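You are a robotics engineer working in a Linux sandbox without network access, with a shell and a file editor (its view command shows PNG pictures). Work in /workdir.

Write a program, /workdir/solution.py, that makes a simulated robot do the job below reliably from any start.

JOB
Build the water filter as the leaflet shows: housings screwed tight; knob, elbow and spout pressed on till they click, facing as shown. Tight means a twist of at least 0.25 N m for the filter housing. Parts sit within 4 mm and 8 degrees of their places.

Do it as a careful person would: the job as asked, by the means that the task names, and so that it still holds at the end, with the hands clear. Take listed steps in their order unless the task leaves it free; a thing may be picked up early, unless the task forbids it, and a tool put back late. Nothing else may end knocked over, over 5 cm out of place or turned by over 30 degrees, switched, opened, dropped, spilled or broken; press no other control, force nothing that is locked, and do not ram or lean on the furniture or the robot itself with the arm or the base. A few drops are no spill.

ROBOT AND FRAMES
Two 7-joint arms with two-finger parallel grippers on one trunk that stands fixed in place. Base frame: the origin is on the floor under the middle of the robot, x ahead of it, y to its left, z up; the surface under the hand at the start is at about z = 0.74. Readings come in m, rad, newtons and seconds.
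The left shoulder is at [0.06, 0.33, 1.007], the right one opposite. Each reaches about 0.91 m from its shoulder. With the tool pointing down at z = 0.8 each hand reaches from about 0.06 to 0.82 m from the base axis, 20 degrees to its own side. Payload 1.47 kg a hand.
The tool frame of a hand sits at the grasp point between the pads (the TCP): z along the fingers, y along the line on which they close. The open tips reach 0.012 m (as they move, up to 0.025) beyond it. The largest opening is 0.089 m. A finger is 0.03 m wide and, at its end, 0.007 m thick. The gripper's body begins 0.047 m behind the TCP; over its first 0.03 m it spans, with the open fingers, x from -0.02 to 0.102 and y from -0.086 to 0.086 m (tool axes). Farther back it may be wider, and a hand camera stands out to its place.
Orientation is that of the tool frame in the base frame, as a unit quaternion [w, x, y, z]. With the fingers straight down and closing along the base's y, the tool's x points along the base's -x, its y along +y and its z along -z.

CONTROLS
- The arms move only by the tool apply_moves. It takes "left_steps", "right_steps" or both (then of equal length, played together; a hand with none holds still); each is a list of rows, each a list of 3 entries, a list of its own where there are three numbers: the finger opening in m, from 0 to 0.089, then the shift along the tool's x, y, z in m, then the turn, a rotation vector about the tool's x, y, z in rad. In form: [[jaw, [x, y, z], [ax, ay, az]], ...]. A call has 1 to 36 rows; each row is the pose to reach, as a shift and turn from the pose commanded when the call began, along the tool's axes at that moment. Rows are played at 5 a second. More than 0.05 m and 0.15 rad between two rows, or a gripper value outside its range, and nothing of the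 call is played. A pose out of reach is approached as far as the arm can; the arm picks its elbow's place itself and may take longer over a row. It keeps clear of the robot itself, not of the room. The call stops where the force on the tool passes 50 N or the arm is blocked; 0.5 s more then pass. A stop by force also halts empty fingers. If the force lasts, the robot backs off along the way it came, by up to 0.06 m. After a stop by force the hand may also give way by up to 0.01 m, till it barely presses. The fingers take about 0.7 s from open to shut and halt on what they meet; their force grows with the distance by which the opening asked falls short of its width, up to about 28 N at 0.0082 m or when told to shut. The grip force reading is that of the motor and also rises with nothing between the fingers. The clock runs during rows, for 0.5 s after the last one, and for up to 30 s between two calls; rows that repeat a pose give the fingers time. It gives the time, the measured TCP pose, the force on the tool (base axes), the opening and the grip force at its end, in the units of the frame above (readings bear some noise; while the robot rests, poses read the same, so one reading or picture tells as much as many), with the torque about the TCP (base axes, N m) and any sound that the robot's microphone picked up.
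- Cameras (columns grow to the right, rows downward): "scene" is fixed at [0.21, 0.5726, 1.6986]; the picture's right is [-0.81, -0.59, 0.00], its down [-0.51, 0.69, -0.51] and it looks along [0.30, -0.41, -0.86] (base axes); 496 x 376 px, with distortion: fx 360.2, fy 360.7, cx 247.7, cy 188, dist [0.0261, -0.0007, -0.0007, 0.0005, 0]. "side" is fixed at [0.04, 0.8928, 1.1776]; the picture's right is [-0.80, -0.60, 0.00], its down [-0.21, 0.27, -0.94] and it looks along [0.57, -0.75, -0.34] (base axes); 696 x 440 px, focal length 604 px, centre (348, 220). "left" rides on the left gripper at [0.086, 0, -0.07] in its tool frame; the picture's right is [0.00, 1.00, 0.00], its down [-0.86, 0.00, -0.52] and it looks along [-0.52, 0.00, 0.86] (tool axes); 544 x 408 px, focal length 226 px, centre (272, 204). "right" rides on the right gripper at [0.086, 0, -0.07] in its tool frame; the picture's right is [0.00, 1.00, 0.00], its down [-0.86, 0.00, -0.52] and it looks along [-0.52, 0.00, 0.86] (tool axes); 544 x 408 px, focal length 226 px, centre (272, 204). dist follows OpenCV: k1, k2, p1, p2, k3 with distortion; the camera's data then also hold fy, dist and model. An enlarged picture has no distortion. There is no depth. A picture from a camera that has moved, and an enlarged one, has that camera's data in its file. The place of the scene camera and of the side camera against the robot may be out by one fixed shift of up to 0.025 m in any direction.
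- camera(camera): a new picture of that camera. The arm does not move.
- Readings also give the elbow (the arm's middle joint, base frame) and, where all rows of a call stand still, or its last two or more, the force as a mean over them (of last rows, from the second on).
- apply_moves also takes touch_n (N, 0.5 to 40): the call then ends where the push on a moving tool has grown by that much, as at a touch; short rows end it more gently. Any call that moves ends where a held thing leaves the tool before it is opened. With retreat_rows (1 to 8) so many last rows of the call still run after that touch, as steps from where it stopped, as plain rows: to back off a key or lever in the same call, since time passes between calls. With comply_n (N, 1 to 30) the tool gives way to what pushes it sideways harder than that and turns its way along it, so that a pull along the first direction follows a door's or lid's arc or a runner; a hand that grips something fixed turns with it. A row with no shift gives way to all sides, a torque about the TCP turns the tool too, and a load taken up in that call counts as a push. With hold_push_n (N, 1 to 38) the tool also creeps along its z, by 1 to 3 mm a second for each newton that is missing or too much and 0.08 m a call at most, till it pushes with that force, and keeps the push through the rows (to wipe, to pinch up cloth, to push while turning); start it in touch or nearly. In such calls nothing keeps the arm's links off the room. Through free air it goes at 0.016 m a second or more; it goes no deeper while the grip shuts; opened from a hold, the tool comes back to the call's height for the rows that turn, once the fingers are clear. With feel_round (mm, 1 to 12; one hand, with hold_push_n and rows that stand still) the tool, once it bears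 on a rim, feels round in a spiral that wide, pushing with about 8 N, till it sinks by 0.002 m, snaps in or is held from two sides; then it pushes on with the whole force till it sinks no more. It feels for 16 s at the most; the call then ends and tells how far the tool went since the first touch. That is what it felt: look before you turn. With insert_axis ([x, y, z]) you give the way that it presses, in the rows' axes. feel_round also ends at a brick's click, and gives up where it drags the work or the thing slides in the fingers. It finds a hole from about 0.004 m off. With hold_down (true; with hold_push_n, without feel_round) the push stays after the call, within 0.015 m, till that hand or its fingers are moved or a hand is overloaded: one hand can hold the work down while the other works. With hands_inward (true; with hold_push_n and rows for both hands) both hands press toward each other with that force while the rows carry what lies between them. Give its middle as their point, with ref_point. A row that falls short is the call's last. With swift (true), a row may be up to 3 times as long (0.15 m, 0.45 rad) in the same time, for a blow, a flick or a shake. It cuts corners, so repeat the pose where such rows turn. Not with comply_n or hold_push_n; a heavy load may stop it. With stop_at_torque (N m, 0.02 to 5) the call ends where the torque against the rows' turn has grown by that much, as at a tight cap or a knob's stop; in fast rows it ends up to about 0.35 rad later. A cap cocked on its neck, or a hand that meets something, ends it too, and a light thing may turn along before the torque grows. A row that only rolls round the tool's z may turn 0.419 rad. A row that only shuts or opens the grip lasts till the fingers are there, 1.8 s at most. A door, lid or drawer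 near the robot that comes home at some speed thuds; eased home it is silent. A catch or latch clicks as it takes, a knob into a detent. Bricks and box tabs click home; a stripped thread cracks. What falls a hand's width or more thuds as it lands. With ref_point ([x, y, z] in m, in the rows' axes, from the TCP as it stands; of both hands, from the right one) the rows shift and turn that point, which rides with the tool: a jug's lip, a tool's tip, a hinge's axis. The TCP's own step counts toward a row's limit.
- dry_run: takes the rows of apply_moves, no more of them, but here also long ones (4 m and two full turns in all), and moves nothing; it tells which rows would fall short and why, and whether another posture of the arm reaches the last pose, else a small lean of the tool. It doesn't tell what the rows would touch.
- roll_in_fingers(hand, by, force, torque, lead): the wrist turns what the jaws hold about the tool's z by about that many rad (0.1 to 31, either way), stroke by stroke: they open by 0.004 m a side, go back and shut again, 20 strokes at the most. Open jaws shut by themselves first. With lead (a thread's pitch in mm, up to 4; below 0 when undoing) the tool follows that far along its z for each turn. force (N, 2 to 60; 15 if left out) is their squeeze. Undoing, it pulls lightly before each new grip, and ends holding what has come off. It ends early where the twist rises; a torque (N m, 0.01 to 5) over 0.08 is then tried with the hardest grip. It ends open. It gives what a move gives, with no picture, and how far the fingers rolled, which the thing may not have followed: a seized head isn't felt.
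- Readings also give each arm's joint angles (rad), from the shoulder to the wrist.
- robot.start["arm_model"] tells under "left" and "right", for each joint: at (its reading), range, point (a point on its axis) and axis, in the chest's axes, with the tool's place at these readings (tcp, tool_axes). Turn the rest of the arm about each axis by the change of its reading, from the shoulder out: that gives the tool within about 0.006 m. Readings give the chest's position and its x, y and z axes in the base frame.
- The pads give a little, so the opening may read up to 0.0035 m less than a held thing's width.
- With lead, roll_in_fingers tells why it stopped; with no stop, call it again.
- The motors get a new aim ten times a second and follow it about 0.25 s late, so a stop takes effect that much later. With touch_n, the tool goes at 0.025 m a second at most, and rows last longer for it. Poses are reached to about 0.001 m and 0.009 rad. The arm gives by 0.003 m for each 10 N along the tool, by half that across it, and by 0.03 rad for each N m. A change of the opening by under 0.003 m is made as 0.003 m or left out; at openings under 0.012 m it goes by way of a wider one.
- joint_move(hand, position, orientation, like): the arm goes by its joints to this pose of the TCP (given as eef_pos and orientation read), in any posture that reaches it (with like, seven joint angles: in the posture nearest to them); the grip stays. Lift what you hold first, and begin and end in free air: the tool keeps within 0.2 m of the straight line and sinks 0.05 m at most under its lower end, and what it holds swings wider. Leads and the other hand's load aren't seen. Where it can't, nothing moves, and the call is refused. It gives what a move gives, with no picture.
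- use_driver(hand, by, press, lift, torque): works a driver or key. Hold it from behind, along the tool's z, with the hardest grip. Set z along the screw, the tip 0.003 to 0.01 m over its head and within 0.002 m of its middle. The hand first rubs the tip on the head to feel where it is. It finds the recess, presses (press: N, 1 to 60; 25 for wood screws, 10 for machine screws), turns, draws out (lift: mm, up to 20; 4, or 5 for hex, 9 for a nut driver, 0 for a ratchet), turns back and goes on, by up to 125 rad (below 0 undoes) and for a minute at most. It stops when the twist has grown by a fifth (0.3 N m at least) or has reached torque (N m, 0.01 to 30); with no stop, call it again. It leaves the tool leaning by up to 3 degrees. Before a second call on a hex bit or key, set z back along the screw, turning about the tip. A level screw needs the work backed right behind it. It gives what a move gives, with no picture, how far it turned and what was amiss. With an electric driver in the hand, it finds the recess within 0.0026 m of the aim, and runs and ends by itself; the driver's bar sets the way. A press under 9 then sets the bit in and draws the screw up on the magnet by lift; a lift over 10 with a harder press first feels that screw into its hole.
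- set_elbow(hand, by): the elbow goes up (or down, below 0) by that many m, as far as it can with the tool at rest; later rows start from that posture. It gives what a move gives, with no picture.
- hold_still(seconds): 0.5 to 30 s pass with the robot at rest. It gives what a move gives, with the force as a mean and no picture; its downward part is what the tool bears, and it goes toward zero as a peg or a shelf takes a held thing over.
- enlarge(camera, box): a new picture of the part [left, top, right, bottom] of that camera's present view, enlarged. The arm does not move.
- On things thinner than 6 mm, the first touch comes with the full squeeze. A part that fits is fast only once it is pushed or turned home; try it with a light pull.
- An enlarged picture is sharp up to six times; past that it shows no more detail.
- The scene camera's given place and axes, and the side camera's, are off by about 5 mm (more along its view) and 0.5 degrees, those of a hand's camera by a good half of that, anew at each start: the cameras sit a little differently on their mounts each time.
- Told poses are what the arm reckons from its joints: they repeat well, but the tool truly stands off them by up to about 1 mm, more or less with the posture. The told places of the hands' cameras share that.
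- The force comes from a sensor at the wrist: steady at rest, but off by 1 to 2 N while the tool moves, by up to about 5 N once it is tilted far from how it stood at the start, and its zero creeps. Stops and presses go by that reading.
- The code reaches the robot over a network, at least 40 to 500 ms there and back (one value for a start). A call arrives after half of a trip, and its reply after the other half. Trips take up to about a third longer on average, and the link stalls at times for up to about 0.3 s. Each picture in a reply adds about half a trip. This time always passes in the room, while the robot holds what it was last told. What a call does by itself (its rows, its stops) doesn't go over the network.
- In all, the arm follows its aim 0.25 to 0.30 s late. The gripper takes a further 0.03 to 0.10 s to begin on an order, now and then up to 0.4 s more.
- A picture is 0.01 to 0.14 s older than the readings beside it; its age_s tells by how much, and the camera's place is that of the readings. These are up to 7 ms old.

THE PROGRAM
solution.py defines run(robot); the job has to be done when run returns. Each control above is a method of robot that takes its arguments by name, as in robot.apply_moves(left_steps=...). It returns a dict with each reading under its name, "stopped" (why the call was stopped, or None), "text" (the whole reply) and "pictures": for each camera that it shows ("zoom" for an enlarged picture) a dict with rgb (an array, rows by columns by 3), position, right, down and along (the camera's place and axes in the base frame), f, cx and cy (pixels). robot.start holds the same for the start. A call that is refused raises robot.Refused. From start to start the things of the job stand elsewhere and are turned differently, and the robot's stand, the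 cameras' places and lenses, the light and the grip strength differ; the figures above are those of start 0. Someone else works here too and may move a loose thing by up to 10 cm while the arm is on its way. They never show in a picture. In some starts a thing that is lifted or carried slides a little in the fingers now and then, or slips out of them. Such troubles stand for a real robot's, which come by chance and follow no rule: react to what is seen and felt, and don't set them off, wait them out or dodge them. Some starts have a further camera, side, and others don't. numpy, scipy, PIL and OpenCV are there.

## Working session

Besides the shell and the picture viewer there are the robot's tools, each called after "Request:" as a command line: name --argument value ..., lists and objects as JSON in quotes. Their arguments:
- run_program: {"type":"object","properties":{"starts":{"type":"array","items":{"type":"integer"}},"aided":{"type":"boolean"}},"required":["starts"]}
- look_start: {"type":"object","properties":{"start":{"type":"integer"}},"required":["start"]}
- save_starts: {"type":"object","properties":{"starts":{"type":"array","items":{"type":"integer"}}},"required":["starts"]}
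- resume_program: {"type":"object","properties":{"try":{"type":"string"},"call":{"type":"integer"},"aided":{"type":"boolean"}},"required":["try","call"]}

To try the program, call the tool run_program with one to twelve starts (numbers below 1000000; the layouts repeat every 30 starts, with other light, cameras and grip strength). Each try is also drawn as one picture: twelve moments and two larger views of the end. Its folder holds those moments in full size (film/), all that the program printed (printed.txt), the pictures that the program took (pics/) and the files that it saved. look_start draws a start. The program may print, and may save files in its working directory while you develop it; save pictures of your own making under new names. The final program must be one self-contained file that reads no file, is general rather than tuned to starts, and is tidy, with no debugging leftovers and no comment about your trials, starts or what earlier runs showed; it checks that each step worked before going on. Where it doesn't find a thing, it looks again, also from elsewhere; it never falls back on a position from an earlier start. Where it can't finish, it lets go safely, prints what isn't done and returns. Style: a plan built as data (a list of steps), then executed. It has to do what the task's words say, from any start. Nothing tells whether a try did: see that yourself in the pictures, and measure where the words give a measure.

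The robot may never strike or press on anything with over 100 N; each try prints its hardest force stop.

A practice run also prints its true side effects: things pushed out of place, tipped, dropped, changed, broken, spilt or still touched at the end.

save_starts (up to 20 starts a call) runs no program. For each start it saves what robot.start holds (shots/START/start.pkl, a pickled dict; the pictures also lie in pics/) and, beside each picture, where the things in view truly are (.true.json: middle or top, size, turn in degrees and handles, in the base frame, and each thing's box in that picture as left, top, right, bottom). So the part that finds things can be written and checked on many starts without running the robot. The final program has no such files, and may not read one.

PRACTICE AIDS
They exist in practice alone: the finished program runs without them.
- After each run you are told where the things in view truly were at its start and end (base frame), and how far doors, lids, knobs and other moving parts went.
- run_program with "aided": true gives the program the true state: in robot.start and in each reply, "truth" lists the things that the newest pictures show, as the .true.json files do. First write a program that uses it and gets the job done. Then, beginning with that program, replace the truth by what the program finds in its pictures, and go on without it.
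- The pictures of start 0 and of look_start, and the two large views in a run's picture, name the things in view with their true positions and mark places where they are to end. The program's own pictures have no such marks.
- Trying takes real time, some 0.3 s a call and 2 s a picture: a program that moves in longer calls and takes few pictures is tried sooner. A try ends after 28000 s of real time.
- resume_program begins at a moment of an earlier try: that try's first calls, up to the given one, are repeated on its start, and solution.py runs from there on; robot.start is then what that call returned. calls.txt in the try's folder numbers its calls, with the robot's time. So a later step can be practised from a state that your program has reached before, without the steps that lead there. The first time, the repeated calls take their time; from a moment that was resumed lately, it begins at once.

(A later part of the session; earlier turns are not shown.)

```bash
cd /workdir; cat src/70_handling.py
```

```text
# ---------------------------------------------------------------- looking, taking and putting

SURVEY = [(0.50, 0.03, -0.08), (0.62, 0.16, 0.05), (0.52, 0.32, -0.1), (0.68, 0.47, 0.02), (0.52, 0.52, -0.03)]
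SECOND_SURVEY = [(0.40, 0.10, 0.03), (0.74, 0.18, -0.05), (0.42, 0.42, 0.06), (0.76, 0.40, -0.12)]
NEAR_SURVEY = [(-0.04, 0.04, -0.08), (0.03, 0.0, 0.06), (0.0, -0.05, -0.02)]
HOVER, SPOUT_WEIGHT = 0.025, 0.75


def hover_over(thing, T):
    return drawn_back(T, np.clip(thing.cloud[:, 2].max() + 0.045 - T[2, 3], 0.07, 0.1))


def between_pads(kind, hold, opening):
    """Whether both pads touch a part that has this pose in the tool's frame."""
    tip = tip_reach(opening)
    for y in (-opening / 2, opening / 2):
        pad = np.array(list(product(np.linspace(-PAD_HALF, PAD_HALF, 13), [y], np.linspace(tip - 0.036, tip, 15))))
        if min(s.depth(carry(inverse(hold @ s.pose), pad)).min() for s in kind.solids) > 2.5 * MM:
            return False
    return True


class Worker:
    """The two hands and what they know of the table."""

    def __init__(self, robot):
        self.scene, self.lost = Scene(), []
        self.hands = [Hand(robot, "left"), Hand(robot, "right")]

    # -- getting about

    def hand_at(self, thing):
        return min(self.hands, key=lambda hand: distance(hand.pose, thing.pose))

    def make_way(self, hand):
        """Park the other hand, and this one too if its arm has twisted."""
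        for other in self.hands:
            if other is not hand or (hand.twisted(0.8) and not hand.held):
                self.park(other)

    def travel(self, hand, goal, jaw=None):
        """Go to a pose through free air."""
        self.make_way(hand)
        self.fly(hand, goal, jaw)

    def fly(self, hand, goal, jaw=None):
        poses = Room(self.scene, [hand.held]).path(hand, goal, max(jaw or 0, hand.opening))
        hand.jaw = jaw or hand.jaw
        stopped = hand.play(poses)
        self.check_hold(hand)
        if stopped:
            raise Trouble(f"the {hand.side} hand was stopped on its way")
        if hand.elbow[2] < hand.shoulder[2]:
            hand.lift_elbow()

    def park(self, hand):
        if distance(hand.pose, hand.home) > 0.01:
            self.fly(hand, hand.home)
        if hand.twisted(0.3) or distance(hand.pose, hand.home) > 0.01:
            hand.untwist()

    def miss(self, thing, why):
        """Note that a thing has to be looked for, and give up this try."""
        thing.built_in = False
        self.lost.append(thing)
        raise Trouble(f"the {thing.kind.name} {why}")

    def check_hold(self, hand):
        if hand.held and (hand.slipped or hand.opening < 2.5 * MM):
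            thing, hand.held = hand.held, None
            hand.set_jaw(max(hand.opening + 8 * MM, 20 * MM))
            self.miss(thing, "slipped out of the fingers")

    # -- looking

    def overview(self, hand, places, height=0.41):
        views = []
        for x, y, ahead in places:
            self.travel(hand, hand.viewpoint(np.array([x, y * hand.sign, TABLE]), height, 90 * DEG, ahead * X), WIDEST)
            views.append(hand.wide_view())
        return views

    def calibrate(self, hand, base):
        """Find how the hand's camera sits; gives the base's pose as this hand sees it."""
        middle, views = carry(base.pose, (-0.03, -0.02, DECK * MM)), []
        for turned, aside in ((50, -0.06 * X), (150, 0.05 * hand.sign * Y), (250, -0.06 * X + 0.1 * hand.sign * Y)):
            self.travel(hand, hand.viewpoint(middle, 0.26, turned * DEG, aside), 0.056)
            hand.play([hand.aim])
            views.append(hand.picture((108, 24, 436, 270)))
        self.travel(hand, hand.viewpoint(np.array([0.5, 0.35 * hand.sign, TABLE]), 0.3, 180 * DEG), 0.056)
        seen, support = calibrate(hand, base.pose, views, hand.picture((172, 215, 372, 365)))
        if support < CLEAR:
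            raise Trouble(f"the {hand.side} camera does not show the base clearly")
        return frame((*seen[:2, 3], TABLE), Z, seen[:3, 0])

    def survey(self):
        """Find everything on the table, and how the cameras sit on the hands."""
        self.scene, views = Scene(), []
        for hand in self.hands:
            views += self.overview(hand, SURVEY)
            hand.wood = wood_tone(views[-len(SURVEY):])
        base = Thing(BASE, np.eye(4))
        if self.scene.search([base], views, SEEN, rests=[shift(z=TABLE)], yaws=FACING):
            raise Trouble("the base was not found")
        left, right = self.hands
        base.pose = self.calibrate(right, base)
        left.correct_by(pose((base.pose - self.calibrate(left, base))[:3, 3]))
        for hand in self.hands:
            if self.scene.take_stock(views, GOOD):
                views += self.overview(hand, SECOND_SURVEY, 0.33)
        self.scene.take_stock(views, SURE)
        self.scene.note_clutter(views)

    def look_down_on(self, hand, thing, aside=(0, 0, 0)):
        top, room = np.array([*thing.middle[:2], thing.cloud[:, 2].max()]), Room(self.scene)
        for height, turned in product((0.19, 0.23, 0.28), (110, 180, 250)):
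            T = hand.viewpoint(top, height, turned * DEG, aside)
            if min(room.hand_gaps(T, hand.opening).values()) > NEAR and hand.strain(T) < 4:
                break
        self.travel(hand, T)
        hand.play([hand.aim])
        return hand.view_of(thing.cloud, 0.02)

    def review(self, point, lost=()):
        """Look round a point, and farther till the lost things are found; notes whatever has moved."""
        x, y, _ = point
        hands = sorted(self.hands, key=lambda hand: -hand.sign * y)
        near = [(x + dx, abs(y) + dy, ahead) for dx, dy, ahead in NEAR_SURVEY]
        views = []
        for hand, places, height in [(hands[0], near, 0.33), *product(hands, [SURVEY], [0.41]),
                                     *product(hands, [SECOND_SURVEY], [0.33])]:
            views += self.overview(hand, places, height)
            wanted = list(dict.fromkeys([*lost, *self.scene.doubtful(views)]))
            lost = [thing for thing in self.scene.search_closely(wanted, views) if thing in lost]
            if not lost:
                return
        self.scene.things = [thing for thing in self.scene.things if thing not in lost]
        raise Trouble(f"the {lost[0].kind.name} was not found")

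    def sight_base(self):
        """See by its outline whether the base has been pushed; if it has gone far, look for everything again."""
        base = self.scene.every(BASE)[0]
        hand = self.hand_at(base)
        self.travel(hand, hand.viewpoint(base.middle, 0.3, 200 * DEG), WIDEST)
        hand.play([hand.aim])
        T, support = locate(OUTLINE, base.pose, [hand.view_of(base.cloud, 0.02)], (8, 8, 0, 0, 0, 2.5),
                            self.scene.screens([base]))
        if support < GOOD:
            views = [view for hand in self.hands for view in self.overview(hand, SURVEY)]
            finds = self.scene.candidates(BASE, self.scene.colours_in(views), views, 5, self.scene.things,
                                          [shift(z=TABLE)], FACING)
            best = max((locate(OUTLINE, find.pose, views, (8, 8, 0, 0, 0, 2.5)) for find in finds), key=lambda one: one[1])
            if best[1] > SURE and distance(best[0], base.pose) > 7 * MM:
                self.scene.move_base(best[0])
                self.review(base.middle)
        elif np.abs(carry(T, BASE.cloud) - base.cloud).max() > 1.5 * MM:
            self.scene.move_base(T)

    def sight(self, thing, views, span):
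        """Correct a resting thing's pose from close pictures; gives how well it was seen."""
        screens = self.scene.screens([thing])
        spin = 0 if thing.kind.round and abs(thing.pose[2, 2]) > 0.99 else 8
        T, support = locate(thing.kind, thing.pose, views, (span, span, 0, 0, 0, spin), screens)
        leaning_in_bush = thing.kind is SPOUT and T[2, 2] > 0.99
        if leaning_in_bush:
            T, support = fit(SPOUT, T, views, (2, 2, 0, 2, 2, 4), (3, 2, 1.2, 0.7), screens, pose(T[:3, 3]))
        score = support * np.sqrt(colour_fit(thing.kind, T, views, screens))
        if score > SEEN:
            thing.pose = frame(T[:3, 3], Z, T[:3, 0]) if leaning_in_bush else T
        return score

    def sight_held(self, hand, view):
        """Correct the pose in which the hand holds its thing; gives whether it was seen.

        A ring may droop, and other things may have slid down between the pads, before or after
        they were turned over. As one picture hardly tells depth, these need a clearly better fit.
        """
        kind, T = hand.held.kind, view.tool @ hand.hold
        pads = view.tool @ shift(z=tip_reach(hand.opening) - (3 if kind is RING else 10) * MM)
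        sway, spin = 3 if kind is RING else 1, 0.7 if kind.round else 3

        def drooped():
            rough = locate(kind, T, [view], (4, 0, 0, 16, 12, 0), pivot=pads)[0]
            return fit(kind, rough, [view], (3, sway, 0, 5, 5, 0), pivot=pads)

        def slid(way, swing=10):
            track = frame(pads[:3, 3], way, np.cross(pads[:3, 1], way))
            rough = locate(kind, pose(0.01 * unit(way)) @ T, [view], (0, 0, 11, 0, swing, 0), pivot=track)[0]
            return fit(kind, rough, [view], (0, sway, 3, 0.7, 0.3 * swing, spin), pivot=track)

        once_down = -T[:3, :3] @ hand.held.haunts[0][2, :3]
        ways = [-Z] if once_down[2] < -0.9 else [-Z, once_down, once_down - Z]
        shifted = drooped() if kind is RING else max(map(slid, ways), key=lambda one: one[1])
        free = fit(kind, shifted[0], [view], (3, sway, 3, 0.7, 3, spin), pivot=pads)
        if kind is SPOUT:
            fits = [(slid(-Z, 0), 0), (free, 0.25)]
        else:
            still = fit(kind, T, [view], (3, sway, 0, 0.7, 3, spin), (3, 2, 1.2, 0.7), pivot=pads)
            fits = [(still, 0), (shifted, 0.08), (free, 0.14)]
        possible = [one for one in fits if between_pads(kind, inverse(view.tool) @ one[0][0], hand.opening)]
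        (T, support), _ = max(possible or fits[:1], key=lambda one: one[0][1] - one[1])
        if support > CLEAR:
            hand.hold, hand.held.pose = inverse(view.tool) @ T, T
        return support > CLEAR

    # -- taking and putting

    def rehearse(self, move):
        """Whether the arm can follow a move from where it stands; if not, the poses at fault are shunned."""
        hand, grip, goal = move.hand, move.thing.pose @ move.hold, move.target.pose @ move.hold
        stop = hand.first_miss([hover_over(move.thing, grip), grip, raised(grip, 0.07),
                                raised(goal, move.target.depth + HOVER), goal])
        if stop is not None:
            hand.shunned += [grip] if stop < 3 else [goal] if stop > 3 else [grip, goal]
        return stop is None

    def shun(self, grip):
        for hand in self.hands:
            hand.shunned.append(grip)

    def approach(self, move, rehearsed):
        """Hover over a thing and see just where it lies; gives whether the arm can follow the move."""
        hand, thing = move.hand, move.thing
        self.make_way(hand)
        if rehearsed and not self.rehearse(move):
            return False
        thing.haunts = [thing.pose, raised(move.target.pose, -move.target.short)]
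        views = [self.look_down_on(hand, thing)] if thing.kind is SPOUT else []
        self.travel(hand, hover_over(thing, thing.pose @ move.hold), move.grip.opening)
        hand.play([hand.aim])
        views.append(hand.view_of(thing.cloud, 0.02))
        score = self.sight(thing, views, 6)
        if (score < PLAIN or thing.strayed) and self.scene.reconsider(thing, views, score):
            raise Trouble(f"the {thing.kind.name} lies another way than it seemed")
        if score < SEEN:
            thing.mirages.append(thing.middle)
            self.miss(thing, "is not where it was")
        return not rehearsed or self.rehearse(move)

    def take(self, move):
        hand, thing = move.hand, move.thing
        grip = thing.pose @ move.hold
        hand.go(hover_over(thing, grip))
        if hand.go(drawn_back(grip, 4 * MM), 0.02, touch_n=6):
            self.shun(grip)
            self.miss(thing, "was in the fingers' way")
        hand.go_exactly(grip, touch_n=6)
        if thing.kind is RING and thing.pose[2, 3] < self.scene.floor(thing.middle) + 2 * MM:
            hand.go(raised(grip, -3 * MM), 0.001, touch_n=3)
        hand.free_force = hand.force
        hand.set_jaw(0)
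        least, most = (3 * MM, 12 * MM) if thing.kind is RING else move.grip.width + np.array([-3.5, 2]) * MM
        if not least < hand.opening < most:
            hand.set_jaw(move.grip.opening)
            self.shun(grip)
            self.miss(thing, "did not come between the fingers")
        hand.hold = inverse(hand.pose) @ thing.pose
        hand.hold[1, 3] = inverse(move.hold)[1, 3]
        hand.held, hand.grip, hand.slipped, thing.haunts[0] = thing, move.grip, False, thing.pose
        self.lift(hand)

    def lift(self, hand):
        """Lift what has been gripped; if it sticks, or its stand comes up too, put it back."""
        thing, grip = hand.held, hand.aim
        stuck = hand.go(raised(grip, 0.035), 0.005, rest=3 * (thing.kind is SPOUT), touch_n=25 if thing.fast else 10)
        self.check_hold(hand)
        if stuck or (thing.kind is SPOUT and -hand.push()[2] > 2 * SPOUT_WEIGHT):
            hand.go(grip, 0.003, touch_n=4 + 10 * bool(stuck))
            self.let_go(hand)
            self.miss(thing, "does not come free")
        thing.fast = False

    def line_up(self, hand, target):
        """Hover over the target and look at it and at the held thing; gives the target's pose as seen."""
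        thing, mate = hand.held, target.mate
        self.travel(hand, raised(target.pose @ inverse(hand.hold), target.depth + HOVER))
        hand.play([hand.aim])
        self.check_hold(hand)
        points = np.vstack([thing.cloud, carry(target.pose, thing.kind.cloud)])
        view = hand.view_of(points[points[:, 2] < hand.pose[2, 3] + 0.02], 0.02)
        if not self.sight_held(hand, view):
            raise Trouble(f"the {thing.kind.name} has turned in the fingers")
        if mate is None or mate.kind is BASE:
            return target.pose
        screens = self.scene.screens([mate])
        if len(view.visible_edges(mate.pose, mate.kind, screens).points) < 25:
            return target.pose
        T, support = locate(mate.kind, mate.pose, [view], (3, 3, 0, 0, 0, 0), screens)
        if support < SEEN:
            self.miss(mate, "is not in its place")
        return pose(0.6 * (T - mate.pose)[:3, 3]) @ target.pose

    def lower(self, hand, T, depth):
        """Lower the held thing till it bears; gives whether it is in its place.

        If it bears on a rim, it gets a gentle push, and then the hand feels round for the way in.
        """
        def on_rim():
            self.check_hold(hand)
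            return touched and depth and hand.pose[2, 3] - T[2, 3] > min(depth / 2, 5 * MM)

        hand.go_exactly(raised(T, depth + HOVER))
        hand.clicked, hand.free_force = False, hand.force
        touched = (hand.go(raised(T, depth + 5 * MM), 0.005, rest=3, touch_n=4)
                   or hand.go(raised(T, -10 * MM), 0.0015, touch_n=3))
        if on_rim():
            hand.go(raised(T, -10 * MM), 0.001, touch_n=7)
        if on_rim():
            hand.play([hand.aim] * 2, hold_push_n=8, feel_round=4, insert_axis=(-hand.aim[2, :3]).tolist())
        for _ in range(4):
            if np.linalg.norm(hand.push()[:2]) > 3:
                hand.give_way()
        self.check_hold(hand)
        return touched and hand.pose[2, 3] - T[2, 3] < (max(depth - 3 * MM, 3 * MM) if depth else 12 * MM)

    def settle_in(self, hand, aimed, depth):
        """Lower the held thing to the pose that aimed() gives; gives whether it went in.

        Further tries go a little along the line of sight, where the camera errs most.
        """
        for along in (0, 3.5 * MM, -3.5 * MM):
            T = aimed() @ inverse(hand.hold)
            sight = unit(T[:3, :3] @ CAMERA_MOUNT[:3, 3] * (1, 1, 0))
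            if self.lower(hand, pose(along * sight) @ T, depth):
                return True
            hand.go(raised(hand.aim, depth + HOVER), 0.006)
        return False

    def put(self, hand, target):
        """Bring the held thing to rest at the target, still in the fingers."""
        if not self.settle_in(hand, lambda: self.line_up(hand, target), target.depth):
            raise Trouble(f"the {hand.held.kind.name} does not go in")

    def withdraw(self, hand, thing):
        """Take the hand away from a thing, slowly while the fingers are beside it."""
        clear = drawn_back(hand.aim, 0.035)
        hand.play(hand.between(hand.aim, clear, 0.005) + hand.between(clear, hover_over(thing, hand.aim), 0.015))

    def let_go(self, hand, lands=None):
        thing, hand.held = hand.held, None
        hand.set_jaw(hand.grip.loose)
        thing.pose = thing.pose if lands is None else lands
        self.withdraw(hand, thing)

    def put_back(self, hand):
        """Set the held thing down where it was taken from; it is let go only once it bears on something."""
        thing, place = hand.held, hand.held.haunts[0]
        depth = 16 * MM if not thing.kind.round and place[2, 2] > 0.99 else 0
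        if hand.twisted(1.2):
            self.park(hand)
        self.travel(hand, raised(place @ inverse(hand.hold), depth + HOVER))
        if not (depth and self.settle_in(hand, lambda: place, depth)
                or hand.go(raised(place @ inverse(hand.hold), -0.05), 0.002, touch_n=3)):
            raise Trouble(f"the {thing.kind.name} cannot be set down")
        self.check_hold(hand)
        self.let_go(hand)
        self.lost.append(thing)

    def free_hands(self):
        for hand in sorted(self.hands, key=lambda hand: hand.pose[2, 3]):
            if hand.aim[2, 3] < 0.85 or (hand.held and hand.aim[2, 3] < 0.9):
                hand.go(raised(hand.aim, min(0.9 - hand.aim[2, 3], 0.08)), 0.02)
            if hand.held:
                self.put_back(hand)

    def recover(self):
        """Get the hands free, and find what went astray in the last try."""
        self.free_hands()
        lost, self.lost = self.lost, []
        if lost:
            self.review(lost[0].middle, lost)
```

```bash
cd /workdir; cat src/40_vision.py; cat src/30_parts.py
```

```text
# ---------------------------------------------------------------- seeing

EDGE_FLOOR, EDGE_FULL = 0.008, 0.04
Marks = namedtuple("Marks", "view scale points pixels normals")


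def ramp(value, zero, one):
    return np.clip((value - zero) / (one - zero), 0, 1)


def tones(rgb):
    """Redness, blueness and lightness, as logarithms."""
    red, green, blue = np.moveaxis(np.log(cv2.GaussianBlur(rgb, (0, 0), 0.8) + 0.02), -1, 0)
    return np.stack([red - green, blue - green, green], axis=-1)


def colour_layers(tone):
    """How well each pixel fits the parts' colours, from its tone against the table's wood."""
    red, blue, light = np.moveaxis(tone, -1, 0)
    cool = blue - red
    plain = ramp(cool, 0.95, 0.75) * ramp(red + blue, -0.45, -0.25)
    grey = ramp(cool, 0.17, 0.35) * plain
    slope = np.hypot(*np.gradient(light))
    layers = {"grey": grey,
              "busy": ramp(cv2.GaussianBlur(slope, (0, 0), 1.5), 0.03, 0.09),
              "white": grey * ramp(light, -0.3, 0.1),
              "glass": grey * ramp(light, -0.7, -0.4) * ramp(light, 0.55, 0.25),
              "dark": np.maximum(grey * ramp(light, 0.15, -0.2), ramp(light, -0.9, -1.2) * plain),
              "pale": ramp(cool, 0.06, 0.2) * plain * ramp(light, -0.8, -0.3),
              "red": ramp(red, 0.12, 0.35),
              "green": ramp(red + blue, -0.4, -0.7) * ramp(red, -0.3, -0.5),
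              "blue": ramp(cool, 0.75, 1.05) * ramp(blue, 0.35, 0.5),
              "wood": ramp(np.hypot(red, blue), 0.22, 0.12) * ramp(light, -1.2, -0.9)}
    layers["other"] = 1 - layers["wood"]
    layers["ground"] = np.maximum(layers["wood"], grey * ramp(light, 0.0, 0.3))
    return {name: (255 * layer).astype(np.uint8) for name, layer in layers.items()}


class View:
    """One picture of a hand's camera, with the place that it was taken from."""

    def __init__(self, hand, picture):
        self.hand, self.opening = hand, hand.opening
        axes = np.stack([picture[name] for name in ("right", "down", "along")], axis=1)
        self.told = pose(picture["position"], Rotation.from_matrix(axes).as_matrix())
        self.focal = picture["f"]
        self.principal = np.array([picture["cx"], picture["cy"]]) - 0.5
        self.rgb = np.asarray(picture["rgb"], np.float32) / 255
        self.size = np.array(self.rgb.shape[1::-1])
        self.smooth = cv2.GaussianBlur(np.sqrt(self.rgb), (0, 0), 0.8)
        self.made = {}

    @property
    def camera(self):
        return self.hand.offset @ self.told @ self.hand.lens_error

    @property
    def tool(self):
        return self.hand.offset @ self.told @ inverse(CAMERA_MOUNT)

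    def project(self, points, camera=None):
        local = carry(inverse(self.camera if camera is None else camera), points)
        return self.focal * local[..., :2] / np.maximum(local[..., 2:], 1e-3) + self.principal

    def pixels_per_metre(self, point):
        return self.focal / max(carry(inverse(self.camera), point)[2], 0.03)

    def inside(self, pixels, margin=1):
        return ((pixels >= margin) & (pixels <= self.size - 1 - margin)).all(-1)

    def lookup(self, layer, pixels):
        cells = np.clip(np.rint(pixels), 0, self.size - 1).astype(int)
        return layer[cells[..., 1], cells[..., 0]]

    def own_solids(self):
        return [(self.tool, solid) for solid in finger_solids(self.opening) + HAND_BODY[:1]]

    def past(self, screens, margin):
        """Where the picture is not covered by (pose, solid) pairs, with a margin in pixels."""
        mask = np.ones(self.rgb.shape[:2], np.uint8)
        for T, solid in screens:
            points = carry(T @ solid.pose, solid.surface(0.01))
            points = points[carry(inverse(self.camera), points)[:, 2] > 0.01]
            if len(points):
                cv2.fillConvexPoly(mask, cv2.convexHull(self.project(points).astype(np.int32)), 0)
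        mask[[0, -1]] = mask[:, [0, -1]] = 0
        return cv2.erode(mask, np.ones((2 * margin + 1,) * 2, np.uint8)).astype(bool)

    def open_sight(self):
        if self.made.get("lens") is not self.hand.lens_error:
            self.made.update(lens=self.hand.lens_error, open=self.past(self.own_solids(), 3))
        return self.made["open"]

    def edge_layers(self):
        """Edge strength from 0 to 255, for eight directions of the edge's normal."""
        if "edges" not in self.made:
            gx, gy = (cv2.Sobel(self.smooth, -1, *order, scale=1 / 8) for order in ((1, 0), (0, 1)))
            layers = []
            for c, s, _ in around(np.arange(8) * np.pi / 8):
                across = np.linalg.norm(c * gx + s * gy, axis=2)
                along = np.linalg.norm(c * gy - s * gx, axis=2)
                ridge = across - along - 0.5 * cv2.GaussianBlur(across, (0, 0), 2.5)
                layers.append(np.sqrt(np.clip((ridge - 0.002) / 0.025, 0, 1)) * 255)
            self.made["edges"] = np.stack(layers).astype(np.uint8)
        return self.made["edges"]

    def colour(self, name):
        if "colours" not in self.made:
            self.made["colours"] = colour_layers(tones(self.rgb) - self.hand.wood)
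        return self.made["colours"][name]

    def marks(self, T, points, tangents):
        """Model edge points that lie in the picture, with their pixels and normals."""
        pixels = self.project(carry(T, points))
        way = unit(self.project(carry(T, points + 1e-4 * tangents)) - pixels)
        keep = self.inside(pixels, 2)
        scale = self.pixels_per_metre(carry(T, points[keep].mean(0))) if keep.any() else 0.0
        return Marks(self, scale, points[keep], pixels[keep], way[keep, ::-1] * (1, -1))

    def shows(self, points, screens=()):
        """Which of the points lie in the picture, hidden neither by the hand nor by the screens."""
        pixels = self.project(points)
        seen = self.inside(pixels, 2)
        if np.linalg.norm(points - self.tool[:3, 3], axis=1).min(initial=1) < 0.06:
            screens = self.own_solids() + list(screens)
        else:
            seen &= self.lookup(self.open_sight(), pixels)
        return seen & ~hidden(points, self.camera[:3, 3], screens, 0.0) if seen.any() else seen

    def may_show(self, kind, T):
        middle = carry(T, kind.centre)
        return self.inside(self.project(middle), -kind.reach * self.pixels_per_metre(middle))

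    def visible_edges(self, T, kind, screens=()):
        eye = self.camera[:3, 3]
        gap = max(2 * MM, 5 / self.pixels_per_metre(carry(T, kind.centre)))
        points, tangents = [], []
        for solid in kind.solids:
            p, t = solid.outline(carry(inverse(T @ solid.pose), eye), gap)
            points.append(carry(solid.pose, p))
            tangents.append(t @ solid.pose[:3, :3].T)
        points, tangents = np.vstack(points), np.vstack(tangents)
        keep = self.shows(carry(T, points), screens)
        keep &= ~hidden(carry(T, points), eye, [(T, s) for s in kind.solids], -0.7 * MM)
        return self.marks(T, points[keep], tangents[keep])

    def trace(self, marks, reach):
        """Search along each mark's normal; gives the edge's offset in pixels and a weight."""
        steps = np.arange(-np.ceil(reach) - 1.5, np.ceil(reach) + 1.6, 0.5)
        line = marks.pixels[:, None] + steps[:, None] * marks.normals[:, None]
        aside = marks.normals[:, None, ::-1] * (1.3, -1.3)
        profile = sum(cv2.remap(self.smooth, (line + k * aside).astype(np.float32), None, cv2.INTER_LINEAR,
                                borderMode=cv2.BORDER_REPLICATE) for k in (-1, 0, 1)) / 3
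        slope = np.linalg.norm(profile[:, 2:] - profile[:, :-2], axis=2)
        before, here, after = slope[:, :-2], slope[:, 1:-1], slope[:, 2:]
        merit = (np.minimum(here, EDGE_FULL) + 0.1 * here) * np.exp(-(steps[2:-2] / reach) ** 2)
        merit *= (here >= before) & (here >= after)
        best = (np.arange(len(merit)), merit.argmax(1))
        bend = np.minimum(before[best] - 2 * here[best] + after[best], -1e-9)
        offset = steps[2:-2][best[1]] + 0.5 * np.clip(0.5 * (before[best] - after[best]) / bend, -1, 1)
        return offset, np.clip((here[best] - EDGE_FLOOR) / EDGE_FULL, 0, 1) * (merit[best] > 0)


def settle(start, spread, reaches, gather, pixels_of):
    """Move parameters till model edges lie on picture edges.

    spread holds each parameter's prior deviation (0 keeps it fixed); gather(x) gives the
    marks, and pixels_of(x, i, marks) the pixels of the i-th of them. Each reach (in mm) is
    one round of search. Returns the parameters and the share of marks that met an edge.
    """
    x, free = np.array(start, float), np.flatnonzero(spread)
    prior = np.diag(1 / np.asarray(spread, float)[free] ** 2)
    support = 0.0
    for reach in reaches:
        rows = []
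        for i, marks in enumerate(gather(x)):
            if len(marks.points) == 0:
                continue
            span = float(np.clip(reach * MM * marks.scale, 2, 30))
            offset, weight = marks.view.trace(marks, span)
            slopes = [((pixels_of(x + 1e-5 * np.eye(len(x))[k], i, marks) - marks.pixels)
                       * marks.normals).sum(1) / 1e-5 for k in free]
            close = max(0.9, 0.35 * MM * marks.scale)
            rows.append(np.column_stack([offset, weight, np.full(len(offset), span),
                                         np.full(len(offset), close)] + slopes))
        if not rows:
            return x, 0.0
        table = np.vstack(rows)
        (offset, weight, span, close), J = table[:, :4].T, table[:, 4:]
        step = np.zeros(len(free))
        for width in (0.6, 0.4, 0.3, 0.25):
            w = weight / (1 + ((offset - J @ step) / (width * span)) ** 2) ** 2 / close ** 2
            step = np.linalg.solve(J.T @ (J * w[:, None]) + prior, J.T @ (w * offset) - prior @ x[free])
        x[free] += step
        support = float(np.mean(np.minimum(3 * weight, 1) * (np.abs(offset - J @ step) < close)))
    return x, support


def moved(T, kind, six, pivot=None):
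    """T shifted and turned in a pivot's frame; without one, about the part's middle in the base's axes."""
    pivot = pose(carry(T, kind.centre)) if pivot is None else pivot
    return pivot @ nudge(six) @ inverse(pivot) @ T


def fit(kind, T, views, spread, reaches=(2, 1.2, 0.7), screens=(), pivot=None, begin=None):
    """Refine a pose; spread is in mm and degrees. Returns the pose and its edge support."""
    def gather(x):
        return [v.visible_edges(moved(T, kind, x, pivot), kind, screens) for v in views]

    def pixels_of(x, _, marks):
        return marks.view.project(carry(moved(T, kind, x, pivot), marks.points))

    spread = np.array(spread, float) * np.repeat([MM, DEG], 3)
    x, support = settle(np.zeros(6) if begin is None else begin, spread, reaches, gather, pixels_of)
    return moved(T, kind, x, pivot), support


def sweep(kind, T, views, spans, screens=(), pivot=None):
    """Try a grid of small moves (spans in mm and degrees); gives the best, and how it meets edges."""
    marks = [m for m in (v.visible_edges(T, kind, screens) for v in views) if len(m.points)]
    if not marks:
        return np.zeros(6), 0.0
    pixel = 1 / max(m.scale for m in marks)
    spans = np.array(spans, float) * np.repeat([MM, DEG], 3)
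    steps = np.repeat([pixel, pixel / kind.reach], 3) * 1.2
    while np.prod(2 * np.ceil(spans / steps) + 1) > 4000:
        steps *= 1.15
    grid = np.array(list(product(*(np.linspace(-s, s, 2 * int(np.ceil(s / d)) + 1) for s, d in zip(spans, steps)))))
    total = np.zeros(len(grid))
    for m in marks:
        some = slice(None, None, len(m.points) // 120 + 1)
        points, pixels, normals = m.points[some], m.pixels[some], m.normals[some]
        slopes = np.stack([m.view.project(carry(moved(T, kind, 1e-5 * e, pivot), points)) - pixels
                           for e in np.eye(6)]) / 1e-5
        cells = np.clip(np.rint(pixels + np.tensordot(grid, slopes, 1)), 0, m.view.size - 1).astype(int)
        bins = np.rint(np.arctan2(normals[:, 1], normals[:, 0]) * 8 / np.pi).astype(int) % 8
        slack = int(steps[0] * m.scale / 2.5)
        layers = m.view.edge_layers()
        if slack:
            layers = np.stack([cv2.dilate(layer, np.ones((2 * slack + 1,) * 2, np.uint8)) for layer in layers])
        total += layers[bins, cells[..., 1], cells[..., 0]].mean(1) * len(m.points)
    return grid[total.argmax()], total.max() / 255 / sum(len(m.points) for m in marks)


def locate(kind, T, views, spans, screens=(), pivot=None):
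    """Find a part within the spans (mm and degrees) of a guessed pose."""
    begin = sweep(kind, T, views, spans, screens, pivot)[0]
    return fit(kind, T, views, spans, screens=screens, pivot=pivot, begin=begin)
# ---------------------------------------------------------------- the parts

class Kind:
    """The shape of a part, upright as it is built in, and the ways it can lie on a top.

    Hints are shapes that only tell which colour is to be seen there.
    """

    def __init__(self, name, solids, rests=(), round_=True, hints=(), sure=True):
        self.name, self.solids, self.round, self.sure = name, solids, round_, sure
        self.cloud = np.vstack([carry(s.pose, s.surface(7 * MM)) for s in solids])
        self.centre = (self.cloud.min(0) + self.cloud.max(0)) / 2
        self.reach = np.linalg.norm(self.cloud - self.centre, axis=1).max()
        self.height = self.cloud[:, 2].max()
        self.rests = [self.resting(R) for R in rests]
        tinted = [s for s in (*solids, *hints) if s.colour]
        self.colours = [(colour, np.vstack([carry(s.pose, s.filling()) for s in tinted if s.colour == colour]))
                        for colour in sorted({s.colour for s in tinted})]

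    def resting(self, R):
        """The pose, turned by R, that has its middle over the origin and rests on z = 0."""
        middle = carry(R, self.centre)
        lowest = min(carry(R @ s.pose, s.surface(1.5 * MM))[:, 2].min() for s in self.solids)
        return shift(-middle[0], -middle[1], -lowest) @ R


class Thing:
    """A part on the table.

    haunts are the poses that it was lately taken from or brought to, and mirages
    the places where a closer look did not find it.
    """

    def __init__(self, kind, T):
        self.kind, self.pose, self.haunts, self.mirages = kind, T, [], []
        self.built_in = self.fast = self.strayed = False

    @property
    def middle(self):
        return carry(self.pose, self.kind.centre)

    @property
    def cloud(self):
        return carry(self.pose, self.kind.cloud)

    def sits_at(self, seat):
        askew = (angle_between(self.pose[:3, 2], seat[:3, 2]) if self.kind.round
                 else np.linalg.norm(rotation_vector(self.pose, seat)))
        return distance(self.pose, seat) < 4 * MM and askew < 7 * DEG

    def placed_solids(self):
        return [(self.pose, solid) for solid in self.kind.solids]


def spout_solids():
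    bend = np.linspace(0, np.pi, 11)
    course = [(0, 0, 30)] + [(35.5 * np.cos(a) - 35.5, 0, 103 + 35.5 * np.sin(a)) for a in bend]
    course = np.array(course + [(-71, 0, 89)], float)
    pipe = [Tube(4.6, 0, np.linalg.norm(b - a), at=a, axis=b - a, edges="sides", colour="busy")
            for a, b in zip(course, course[1:])]
    return [Tube(5.5, -16, 0, bevel=0.6, edges="foot sides"), Tube(8.8, 0, 30)] + pipe


UPRIGHT, ON_SIDE, UPSIDE_DOWN = np.eye(4), turn(Y, 90 * DEG), turn(Y, 180 * DEG)
DECK = 32
NECKS = [(0, 85), (0, 0), (0, -85)]
INLET, OUTLET, VALVE, CUP_SEAT = (-71, 100), (10, -165), (-71.3, -85), (-61.2, -165)

PLINTH = ((-98.3, 48.3), (-197.2, 127.3), (0, DECK))
OUTLINE = Kind("outline of the base", [Block(*PLINTH, edges="top")], round_=False)
BASE = Kind("base", [Block(*PLINTH, colour="white")]
            + [Tube(22, 0, 14.5, 19.8, at=(*at, DECK), colour="dark") for at in NECKS]
            + [Tube(7, 0, 17, at=(*at, DECK), edges="") for at in NECKS]
            + [Tube(12, 0, 17, 5.8, at=(*at, DECK), colour="dark") for at in (INLET, OUTLET)]
            + [Tube(9.8, 0, 2, at=(*VALVE, DECK)), Tube(3.5, 2, 16, at=(*VALVE, DECK), edges=""),
               Tube(31.5, 0, 5.5, 28.7, at=(*CUP_SEAT, DECK), edges="")], [UPRIGHT], round_=False)
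RING = Kind("sealing ring", [Hoop(28, 0, 4, 22.5, colour="red")], [UPRIGHT])
CARTRIDGES = {name: Kind(name + " cartridge", [Tube(17.5, 0, 74, 7.7, colour=side)], [UPRIGHT, ON_SIDE],
                         hints=[Tube(17.5, 72, 74, 7.7, colour=top)])
              for name, side, top in (("white", "pale", "white"), ("black", "dark", "grey"), ("blue", "blue", "blue"))}
PLUG = Kind("end plug", [Tube(7, 0.8, 9, bevel=0.1, edges="foot sides"), Tube(14.9, 9.1, 16.9, colour="green", bevel=0),
                         Tube(6.2, 0, 9, edges=""), Tube(13.8, 8, 18, edges="")],
            [UPRIGHT, UPSIDE_DOWN, ON_SIDE, turn(Y, 45 * DEG)])
HOUSING = Kind("filter housing", [Tube(28.5, 0, 13, 24, colour="dark"),
                                  Tube(26, 13, 98, colour="glass", bevel=0.6)],
               [UPRIGHT, turn(Y, 91.7 * DEG), UPSIDE_DOWN])
KNOB = Kind("tap knob", [Tube(14, 0, 19, colour="dark", bevel=0.6)], [UPRIGHT, ON_SIDE])
ELBOW = Kind("inlet elbow", [Tube(5.5, 0, 16, colour="blue", bevel=0.6),
                             Tube(9.5, 16, 39.5, colour="blue", bevel=0.1),
                             Tube(7.3, 39.5, 42, edges="top"),
                             Tube(6.5, 8, 17, at=(0, 0, 32), axis=Y, colour="blue", bevel=0.1),
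                             Tube(4.5, 17, 30, at=(0, 0, 32), axis=Y, colour="blue", bevel=0.6)],
             [turn(Y, side * 90 * DEG) @ turn(Z, -side * 9.6 * DEG) for side in (1, -1)], round_=False)
CUP = Kind("drip cup", [Tube(28, 0, 20, 25.3, colour="dark"), Tube(25.3, 0, 2, colour="dark", edges="")], [UPRIGHT])
GRATE = Kind("drip grate", [Tube(24.8, 0, 5, edges=""), Tube(28, 5, 13, edges=""),
                            Tube(27.2, 13, 15, colour="grey", edges="top")], [UPRIGHT])
SPOUT = Kind("spout", spout_solids(), [turn(X, 90 * DEG), turn(X, -90 * DEG)], round_=False)

BOARD = 11.7
RACK = Kind("ring rack", [Block((-34, 34), (-126, 126), (0, BOARD), edges="top")]
            + [Block((side * 13, side * 35), (y - 3, y + 3), (BOARD, 20))
               for side in (-1, 1) for y in (-85, 0, 85)], round_=False)
STAND = Kind("spout stand", [Block((-45, 45), (-35, 125), (0, BOARD), edges="top"),
                             Tube(10, BOARD, 28), Tube(10, BOARD, 28, 5.8, at=(0, 90, 0))], round_=False)
IN_STAND = shift(z=28 * MM)
SLOPE = turn(Y, -55 * DEG)
LEAFLET = Kind("leaflet", [Block((0, 320), (-210, 210), (-3, 0), SLOPE, edges="top"),
                           Block((0, 180), (-210, 210), (0, 3))], round_=False,
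               hints=[Block((5, 90), (-230, 230), (-1, 0), SLOPE, "grey"),
                      Block((-16, -6), (-210, 210), (0, 1), colour="wood")]
               + [Block((0, 90), (side * 218, side * 230), (-1, 0), SLOPE, "wood") for side in (-1, 1)])
```

```bash
cd /workdir; cat src/47_scene.py; cat tools/lib.py; cat tools/sub.py
```

```text
# ---------------------------------------------------------------- what is where

EVERY_YAW = np.arange(0, 360, 15) * DEG
FACING = np.arange(-30, 31, 5) * DEG
PLAIN, GOOD, SURE, CLEAR, SEEN = 0.6, 0.5, 0.4, 0.4, 0.3
LOOSE_KINDS = [*CARTRIDGES.values(), *[PLUG] * 3, *[HOUSING] * 3, KNOB, ELBOW, CUP, GRATE]
HOLDERS = {RING: 20 * MM, SPOUT: IN_STAND[2, 3]}


def overlap(a, b):
    """How deep the surface of one thing lies inside the other."""
    if np.linalg.norm(a.middle - b.middle) > a.kind.reach + b.kind.reach:
        return 0.0
    points = carry(a.pose, np.vstack([a.kind.cloud, a.kind.centre]))
    return -min(s.depth(carry(inverse(b.pose @ s.pose), points)).min() for s in b.kind.solids)


class Scene:
    """The things on the table, as last seen."""

    def __init__(self):
        self.things = []

    def every(self, *kinds):
        return [thing for thing in self.things if thing.kind in kinds]

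    def screens(self, but=()):
        """The solids that can hide things; the clear housings do not count."""
        return [pair for thing in self.things if thing not in but for pair in thing.placed_solids()
                if pair[1].colour != "glass"]

    def floor(self, point):
        """The height of the top on which a thing would rest at this point."""
        for thing in self.every(BASE, RACK, STAND):
            plate = thing.kind.solids[0]
            if (np.abs(carry(inverse(thing.pose @ plate.pose), point)[:2]) < plate.half[:2]).all():
                return thing.pose[2, 3] + 2 * plate.half[2]
        return TABLE

    def colours_in(self, views):
        return ColourMap(views, [pair for thing in self.every(LEAFLET) for pair in thing.placed_solids()])

    def candidates(self, kind, colours, views, count, but=(), rests=None, yaws=EVERY_YAW, needed=0):
        """Examined poses for a kind at the places that its colours suggest; more, while too few are good."""
        finds, others = [], [thing for thing in self.things if thing not in but]
        left = {False: 3 * count, True: 3}
        for poses in colours.places(kind, rests or [shift(z=TABLE) @ T for T in kind.rests], yaws):
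            rise = 0 if rests or not poses else self.floor(carry(poses[0], kind.centre)) - TABLE
            poses = [shift(z=rise) @ T for T in poses if left[rise > 0]]
            poses = [T for T in poses if all(overlap(Thing(kind, T), other) < 8 * MM for other in others)]
            if poses:
                finds.append(examine(kind, poses, views, self.screens(but)))
                left[rise > 0] -= 1
            good = [carry(find.pose, kind.centre) for find in finds if find.score > GOOD]
            apart = sum(all(np.linalg.norm(a - b) > 0.02 for b in good[:i]) for i, a in enumerate(good))
            if left[False] <= (2 * count if apart >= needed else 0):
                break
        return finds

    def claim(self, wanted, finds, least=SURE):
        """Give the best finds that do not overlap to the things wanted; gives those left without.

        The grate comes last, as its plain outline fits the cup too.
        """
        wanted, taken = list(wanted), []
        for find in sorted(finds, key=lambda find: (find.kind is GRATE, -find.score)):
            here = Thing(find.kind, find.pose)
            suitors = [thing for thing in wanted if thing.kind is find.kind]
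            apart = all(max(overlap(here, t), overlap(t, here)) < 4 * MM and distance(t.pose, here.pose) > 0.012
                        for t in taken)
            if find.score > least and suitors and apart:
                thing = min(suitors, key=lambda thing: np.linalg.norm(thing.middle - here.middle))
                thing.built_in &= here.sits_at(thing.pose)
                thing.pose = find.pose
                wanted.remove(thing)
                taken.append(thing)
        self.things += [thing for thing in taken if thing not in self.things]
        return wanted

    def search(self, wanted, views, least, **how):
        """Look for the things in the pictures; gives those that were not found."""
        if not wanted:
            return []
        colours = self.colours_in(views)
        finds = [find for kind, count in Counter(thing.kind for thing in wanted).items()
                 for find in self.candidates(kind, colours, views, count + 4, wanted, needed=count, **how)]
        return self.claim(wanted, finds, least)

    def search_closely(self, wanted, views):
        """Look for things that went astray: also on the deck, at their haunts, and leaning on others."""
        colours = self.colours_in(views)
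        screens, finds = self.screens(wanted), []
        others = [thing for thing in self.things if thing not in wanted]
        for thing in wanted:
            thing.strayed = True
        for kind in dict.fromkeys(thing.kind for thing in wanted):
            some = self.candidates(kind, colours, views, 5, wanted, needed=1)
            lifted = self.candidates(kind, colours, views, 5, wanted, [raised(T, TABLE + DECK * MM) for T in kind.rests])
            some += [find for find in lifted if self.floor(carry(find.pose, kind.centre)) > TABLE + 2 * BOARD * MM]
            if kind in HOLDERS:
                some += self.candidates(kind, colours, views, 3, wanted, [shift(z=TABLE + HOLDERS[kind])])
            some += [examine(kind, [T], views, screens) for thing in wanted if thing.kind is kind
                     for T in (thing.pose, *thing.haunts)]
            some += [examine_leaning(kind, find.pose, views, screens)
                     for find in sorted(some, key=lambda find: -find.score)[:4]]
            mirages = [point for thing in wanted if thing.kind is kind for point in thing.mirages]
            for find in some:
                here = Thing(kind, find.pose)
                if all(overlap(here, other) < 5 * MM for other in others):
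                    doubts = sum(np.linalg.norm(point - here.middle) < 0.01 for point in mirages)
                    finds.append(find._replace(score=find.score * 0.85 ** doubts))
        return self.claim(wanted, finds)

    def reconsider(self, thing, views, score):
        """Try every way that a thing could lie in its place; gives whether one beats the score clearly."""
        place = shift(*thing.middle[:2], self.floor(thing.middle))
        poses = [place @ T for group in resting_poses(thing.kind, thing.kind.rests, EVERY_YAW) for T in group]
        find = examine(thing.kind, poses, views, self.screens([thing]))
        better = find.score > max(score + 0.15, SURE)
        if better:
            thing.pose = find.pose
        return better

    def move_base(self, T):
        """Note that the base stands at T, with all that is built in."""
        base = self.every(BASE)[0]
        push = T @ inverse(base.pose)
        for thing in self.things:
            if thing is base or thing.built_in:
                thing.pose = push @ thing.pose

    def doubtful(self, views):
        """The loose things that the pictures should show in their places, and do not."""
        result = []
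        for thing in self.every(RING, SPOUT, *LOOSE_KINDS):
            screens = self.screens([thing])
            shown = [v for v in views if v.shows(thing.cloud, screens).mean() > 0.6]
            if shown and not thing.fast:
                T, support = fit(thing.kind, thing.pose, shown, (2, 2, 0, 0, 0, 3), screens=screens)
                if support * np.sqrt(colour_fit(thing.kind, T, shown, screens)) < SEEN / (1 + thing.built_in):
                    result.append(thing)
        return result

    def take_stock(self, views, least):
        """Find whatever is still missing, the large things first; gives those that did not score the least."""
        def lacking(kinds):
            return [Thing(kind, np.eye(4)) for kind in dict.fromkeys(kinds)
                    for _ in range(kinds.count(kind) - len(self.every(kind)))]

        missing = []
        for kinds, height in (([RING] * 3, HOLDERS[RING]), ([LEAFLET], 0), ([SPOUT], HOLDERS[SPOUT])):
            missing += self.search(lacking(kinds), views, least, rests=[shift(z=TABLE + height)], yaws=FACING)
        rings, spouts = sorted(self.every(RING), key=lambda ring: ring.middle[1]), self.every(SPOUT)
        if len(rings) == 3 and not self.every(RACK):
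            across = np.cross(rings[2].middle - rings[0].middle, Z)
            self.things.append(Thing(RACK, frame((*rings[1].middle[:2], TABLE), Z, across)))
            for ring in rings:
                ring.pose = frame(ring.pose[:3, 3], Z, across)
        if spouts and not self.every(STAND):
            self.things.append(Thing(STAND, locate(STAND, spouts[0].pose @ inverse(IN_STAND), views,
                                                   (2, 2, 0, 0, 0, 6))[0]))
        return missing + self.search(lacking(LOOSE_KINDS), views, least)

    def note_clutter(self, views):
        """Box in whatever else stands on the table: places that no picture shows as wood or as a known thing."""
        colours = ColourMap(views, [pair for thing in self.things for pair in thing.placed_solids()])
        heights = np.zeros(colours.shape)
        for z in np.arange(0.006, 0.25, 0.012):
            solid = (colours.level("other", TABLE + z) > 0.8) & (heights > z - 0.02)
            heights[solid] = z + 0.006
        tall = cv2.morphologyEx((heights > 0.03).astype(np.uint8), cv2.MORPH_OPEN, np.ones((5, 5), np.uint8))
        count, labels = cv2.connectedComponents(tall)
        for label in range(1, count):
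            cells = np.argwhere(labels == label)
            centre, size, angle = cv2.minAreaRect((colours.corner + CELL * cells).astype(np.float32) / MM)
            box = Block((-size[0] / 2, size[0] / 2), (-size[1] / 2, size[1] / 2), (0, heights[labels == label].max() / MM))
            self.things.append(Thing(Kind("other thing", [box], sure=False), shift(*np.array(centre) * MM, TABLE) @ turn(Z, angle * DEG)))
import sys, os, glob, pickle, time, json
os.environ['OMP_NUM_THREADS']='1'; os.environ['OPENBLAS_NUM_THREADS']='1'
src=''.join(open(f).read() for f in sorted(glob.glob('/workdir/src/*.py')))
exec(compile(src,'src','exec'))
np.set_printoptions(precision=4, suppress=True, linewidth=200)
class FakeRobot:
    def __init__(s,n): s.start=pickle.load(open(f'/workdir/shots/{n%30}/start.pkl','rb'))
def load_view(path,hands):
    d=pickle.load(open(path,'rb')); h=hands[d['side']]; h.opening=d['opening']
    v=View(h,d['pic']); v.saved=d; return v
def load_run(dirn,n):
    r=FakeRobot(n); hands={s:Hand(r,s) for s in ('left','right')}
    return hands,[load_view(f,hands) for f in sorted(glob.glob(dirn+'/v*.pkl'))]
def survey_dir(n): return '/workdir/runs/%s_start%d'%('011' if n==0 else '012',n)
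def bgr(v): return cv2.cvtColor((v.rgb*255).astype('u1'),cv2.COLOR_RGB2BGR)
def draw(v,things,scale=1,img=None,col=(0,255,0),screens=()):
    if img is None: img=cv2.resize(bgr(v),None,fx=scale,fy=scale,interpolation=cv2.INTER_CUBIC)
    for kind,T in things:
        m=v.visible_edges(T,kind,screens)
        for p in m.pixels: cv2.circle(img,(int(round(((p[0]+.5)*scale-.5)*16)),int(round(((p[1]+.5)*scale-.5)*16))),int(16*0.8),col,-1,cv2.LINE_AA,4)
    return img
def montage(imgs,cols,path,scale=1):
    h=max(i.shape[0] for i in imgs); w=max(i.shape[1] for i in imgs); rows=(len(imgs)+cols-1)//cols
    out=np.zeros((rows*h,cols*w,3),'u1')
    for k,i in enumerate(imgs): out[k//cols*h:k//cols*h+i.shape[0],k%cols*w:k%cols*w+i.shape[1]]=i
    cv2.imwrite(path,cv2.resize(out,None,fx=scale,fy=scale,interpolation=cv2.INTER_AREA))
KINDS={k.name:k for k in [BASE,RING,PLUG,HOUSING,KNOB,ELBOW,CUP,GRATE,SPOUT,RACK,STAND,LEAFLET,*CARTRIDGES.values()]}
def load_scene(n):
    d={}
    for f in glob.glob('/workdir/exp/scenes*.pkl'): d.update(pickle.load(open(f,'rb')))
    S=Scene(); S.things=[Thing(KINDS[k],T) for k,T in d[n]]; r=FakeRobot(n)
    return S,[Hand(r,s) for s in ('left','right')]
def describe(m):
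    if not m: return 'none'
    h=m.hold; G=m.target.pose@h
    f=lambda T:'yaw%d lean%d'%(heading(-T[:3,0])/DEG,angle_between(T[:3,2],-Z)/DEG)
    return '%s c%.1f w%.0f p%d>%s z%.1f %s'%(m.hand.side[0],m.cost,m.grip.width*1000,m.grip.pitch,f(G),m.target.pose[2,2],m.target.pose[:2,3].round(2))
def restore(v,hands):
    """scene and hand state as they were when the view was taken"""
    d=v.saved; h=hands[d['side']]; h.lens_error=d['lens']; h.offset=d.get('offset',np.eye(4)); h.wood=d['wood']
    S=Scene()
    for t in d['things']:
        if t[0] in KINDS: S.things.append(Thing(KINDS[t[0]],t[1])); S.things[-1].built_in=len(t)>2 and t[2]
    for h_ in S.every(HOUSING):
        for t in S.things: t.fast|=bool(h_.built_in and t.built_in and np.linalg.norm((t.middle-h_.middle)[:2])<0.01)
    return S
def sub(f,a,b):
    import glob
    f=glob.glob('/workdir/src/%s*'%f)[0] if f[0].isdigit() else f
    s=open(f).read(); assert s.count(a)==1,(f,a,s.count(a)); open(f,'w').write(s.replace(a,b))
def between(f,a,b,new):
    import glob
    f=glob.glob('/workdir/src/%s*'%f)[0] if f[0].isdigit() else f
    s=open(f).read(); i=s.index(a); j=s.index(b,i) if b else len(s); open(f,'w').write(s[:i]+new+s[j:])
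```

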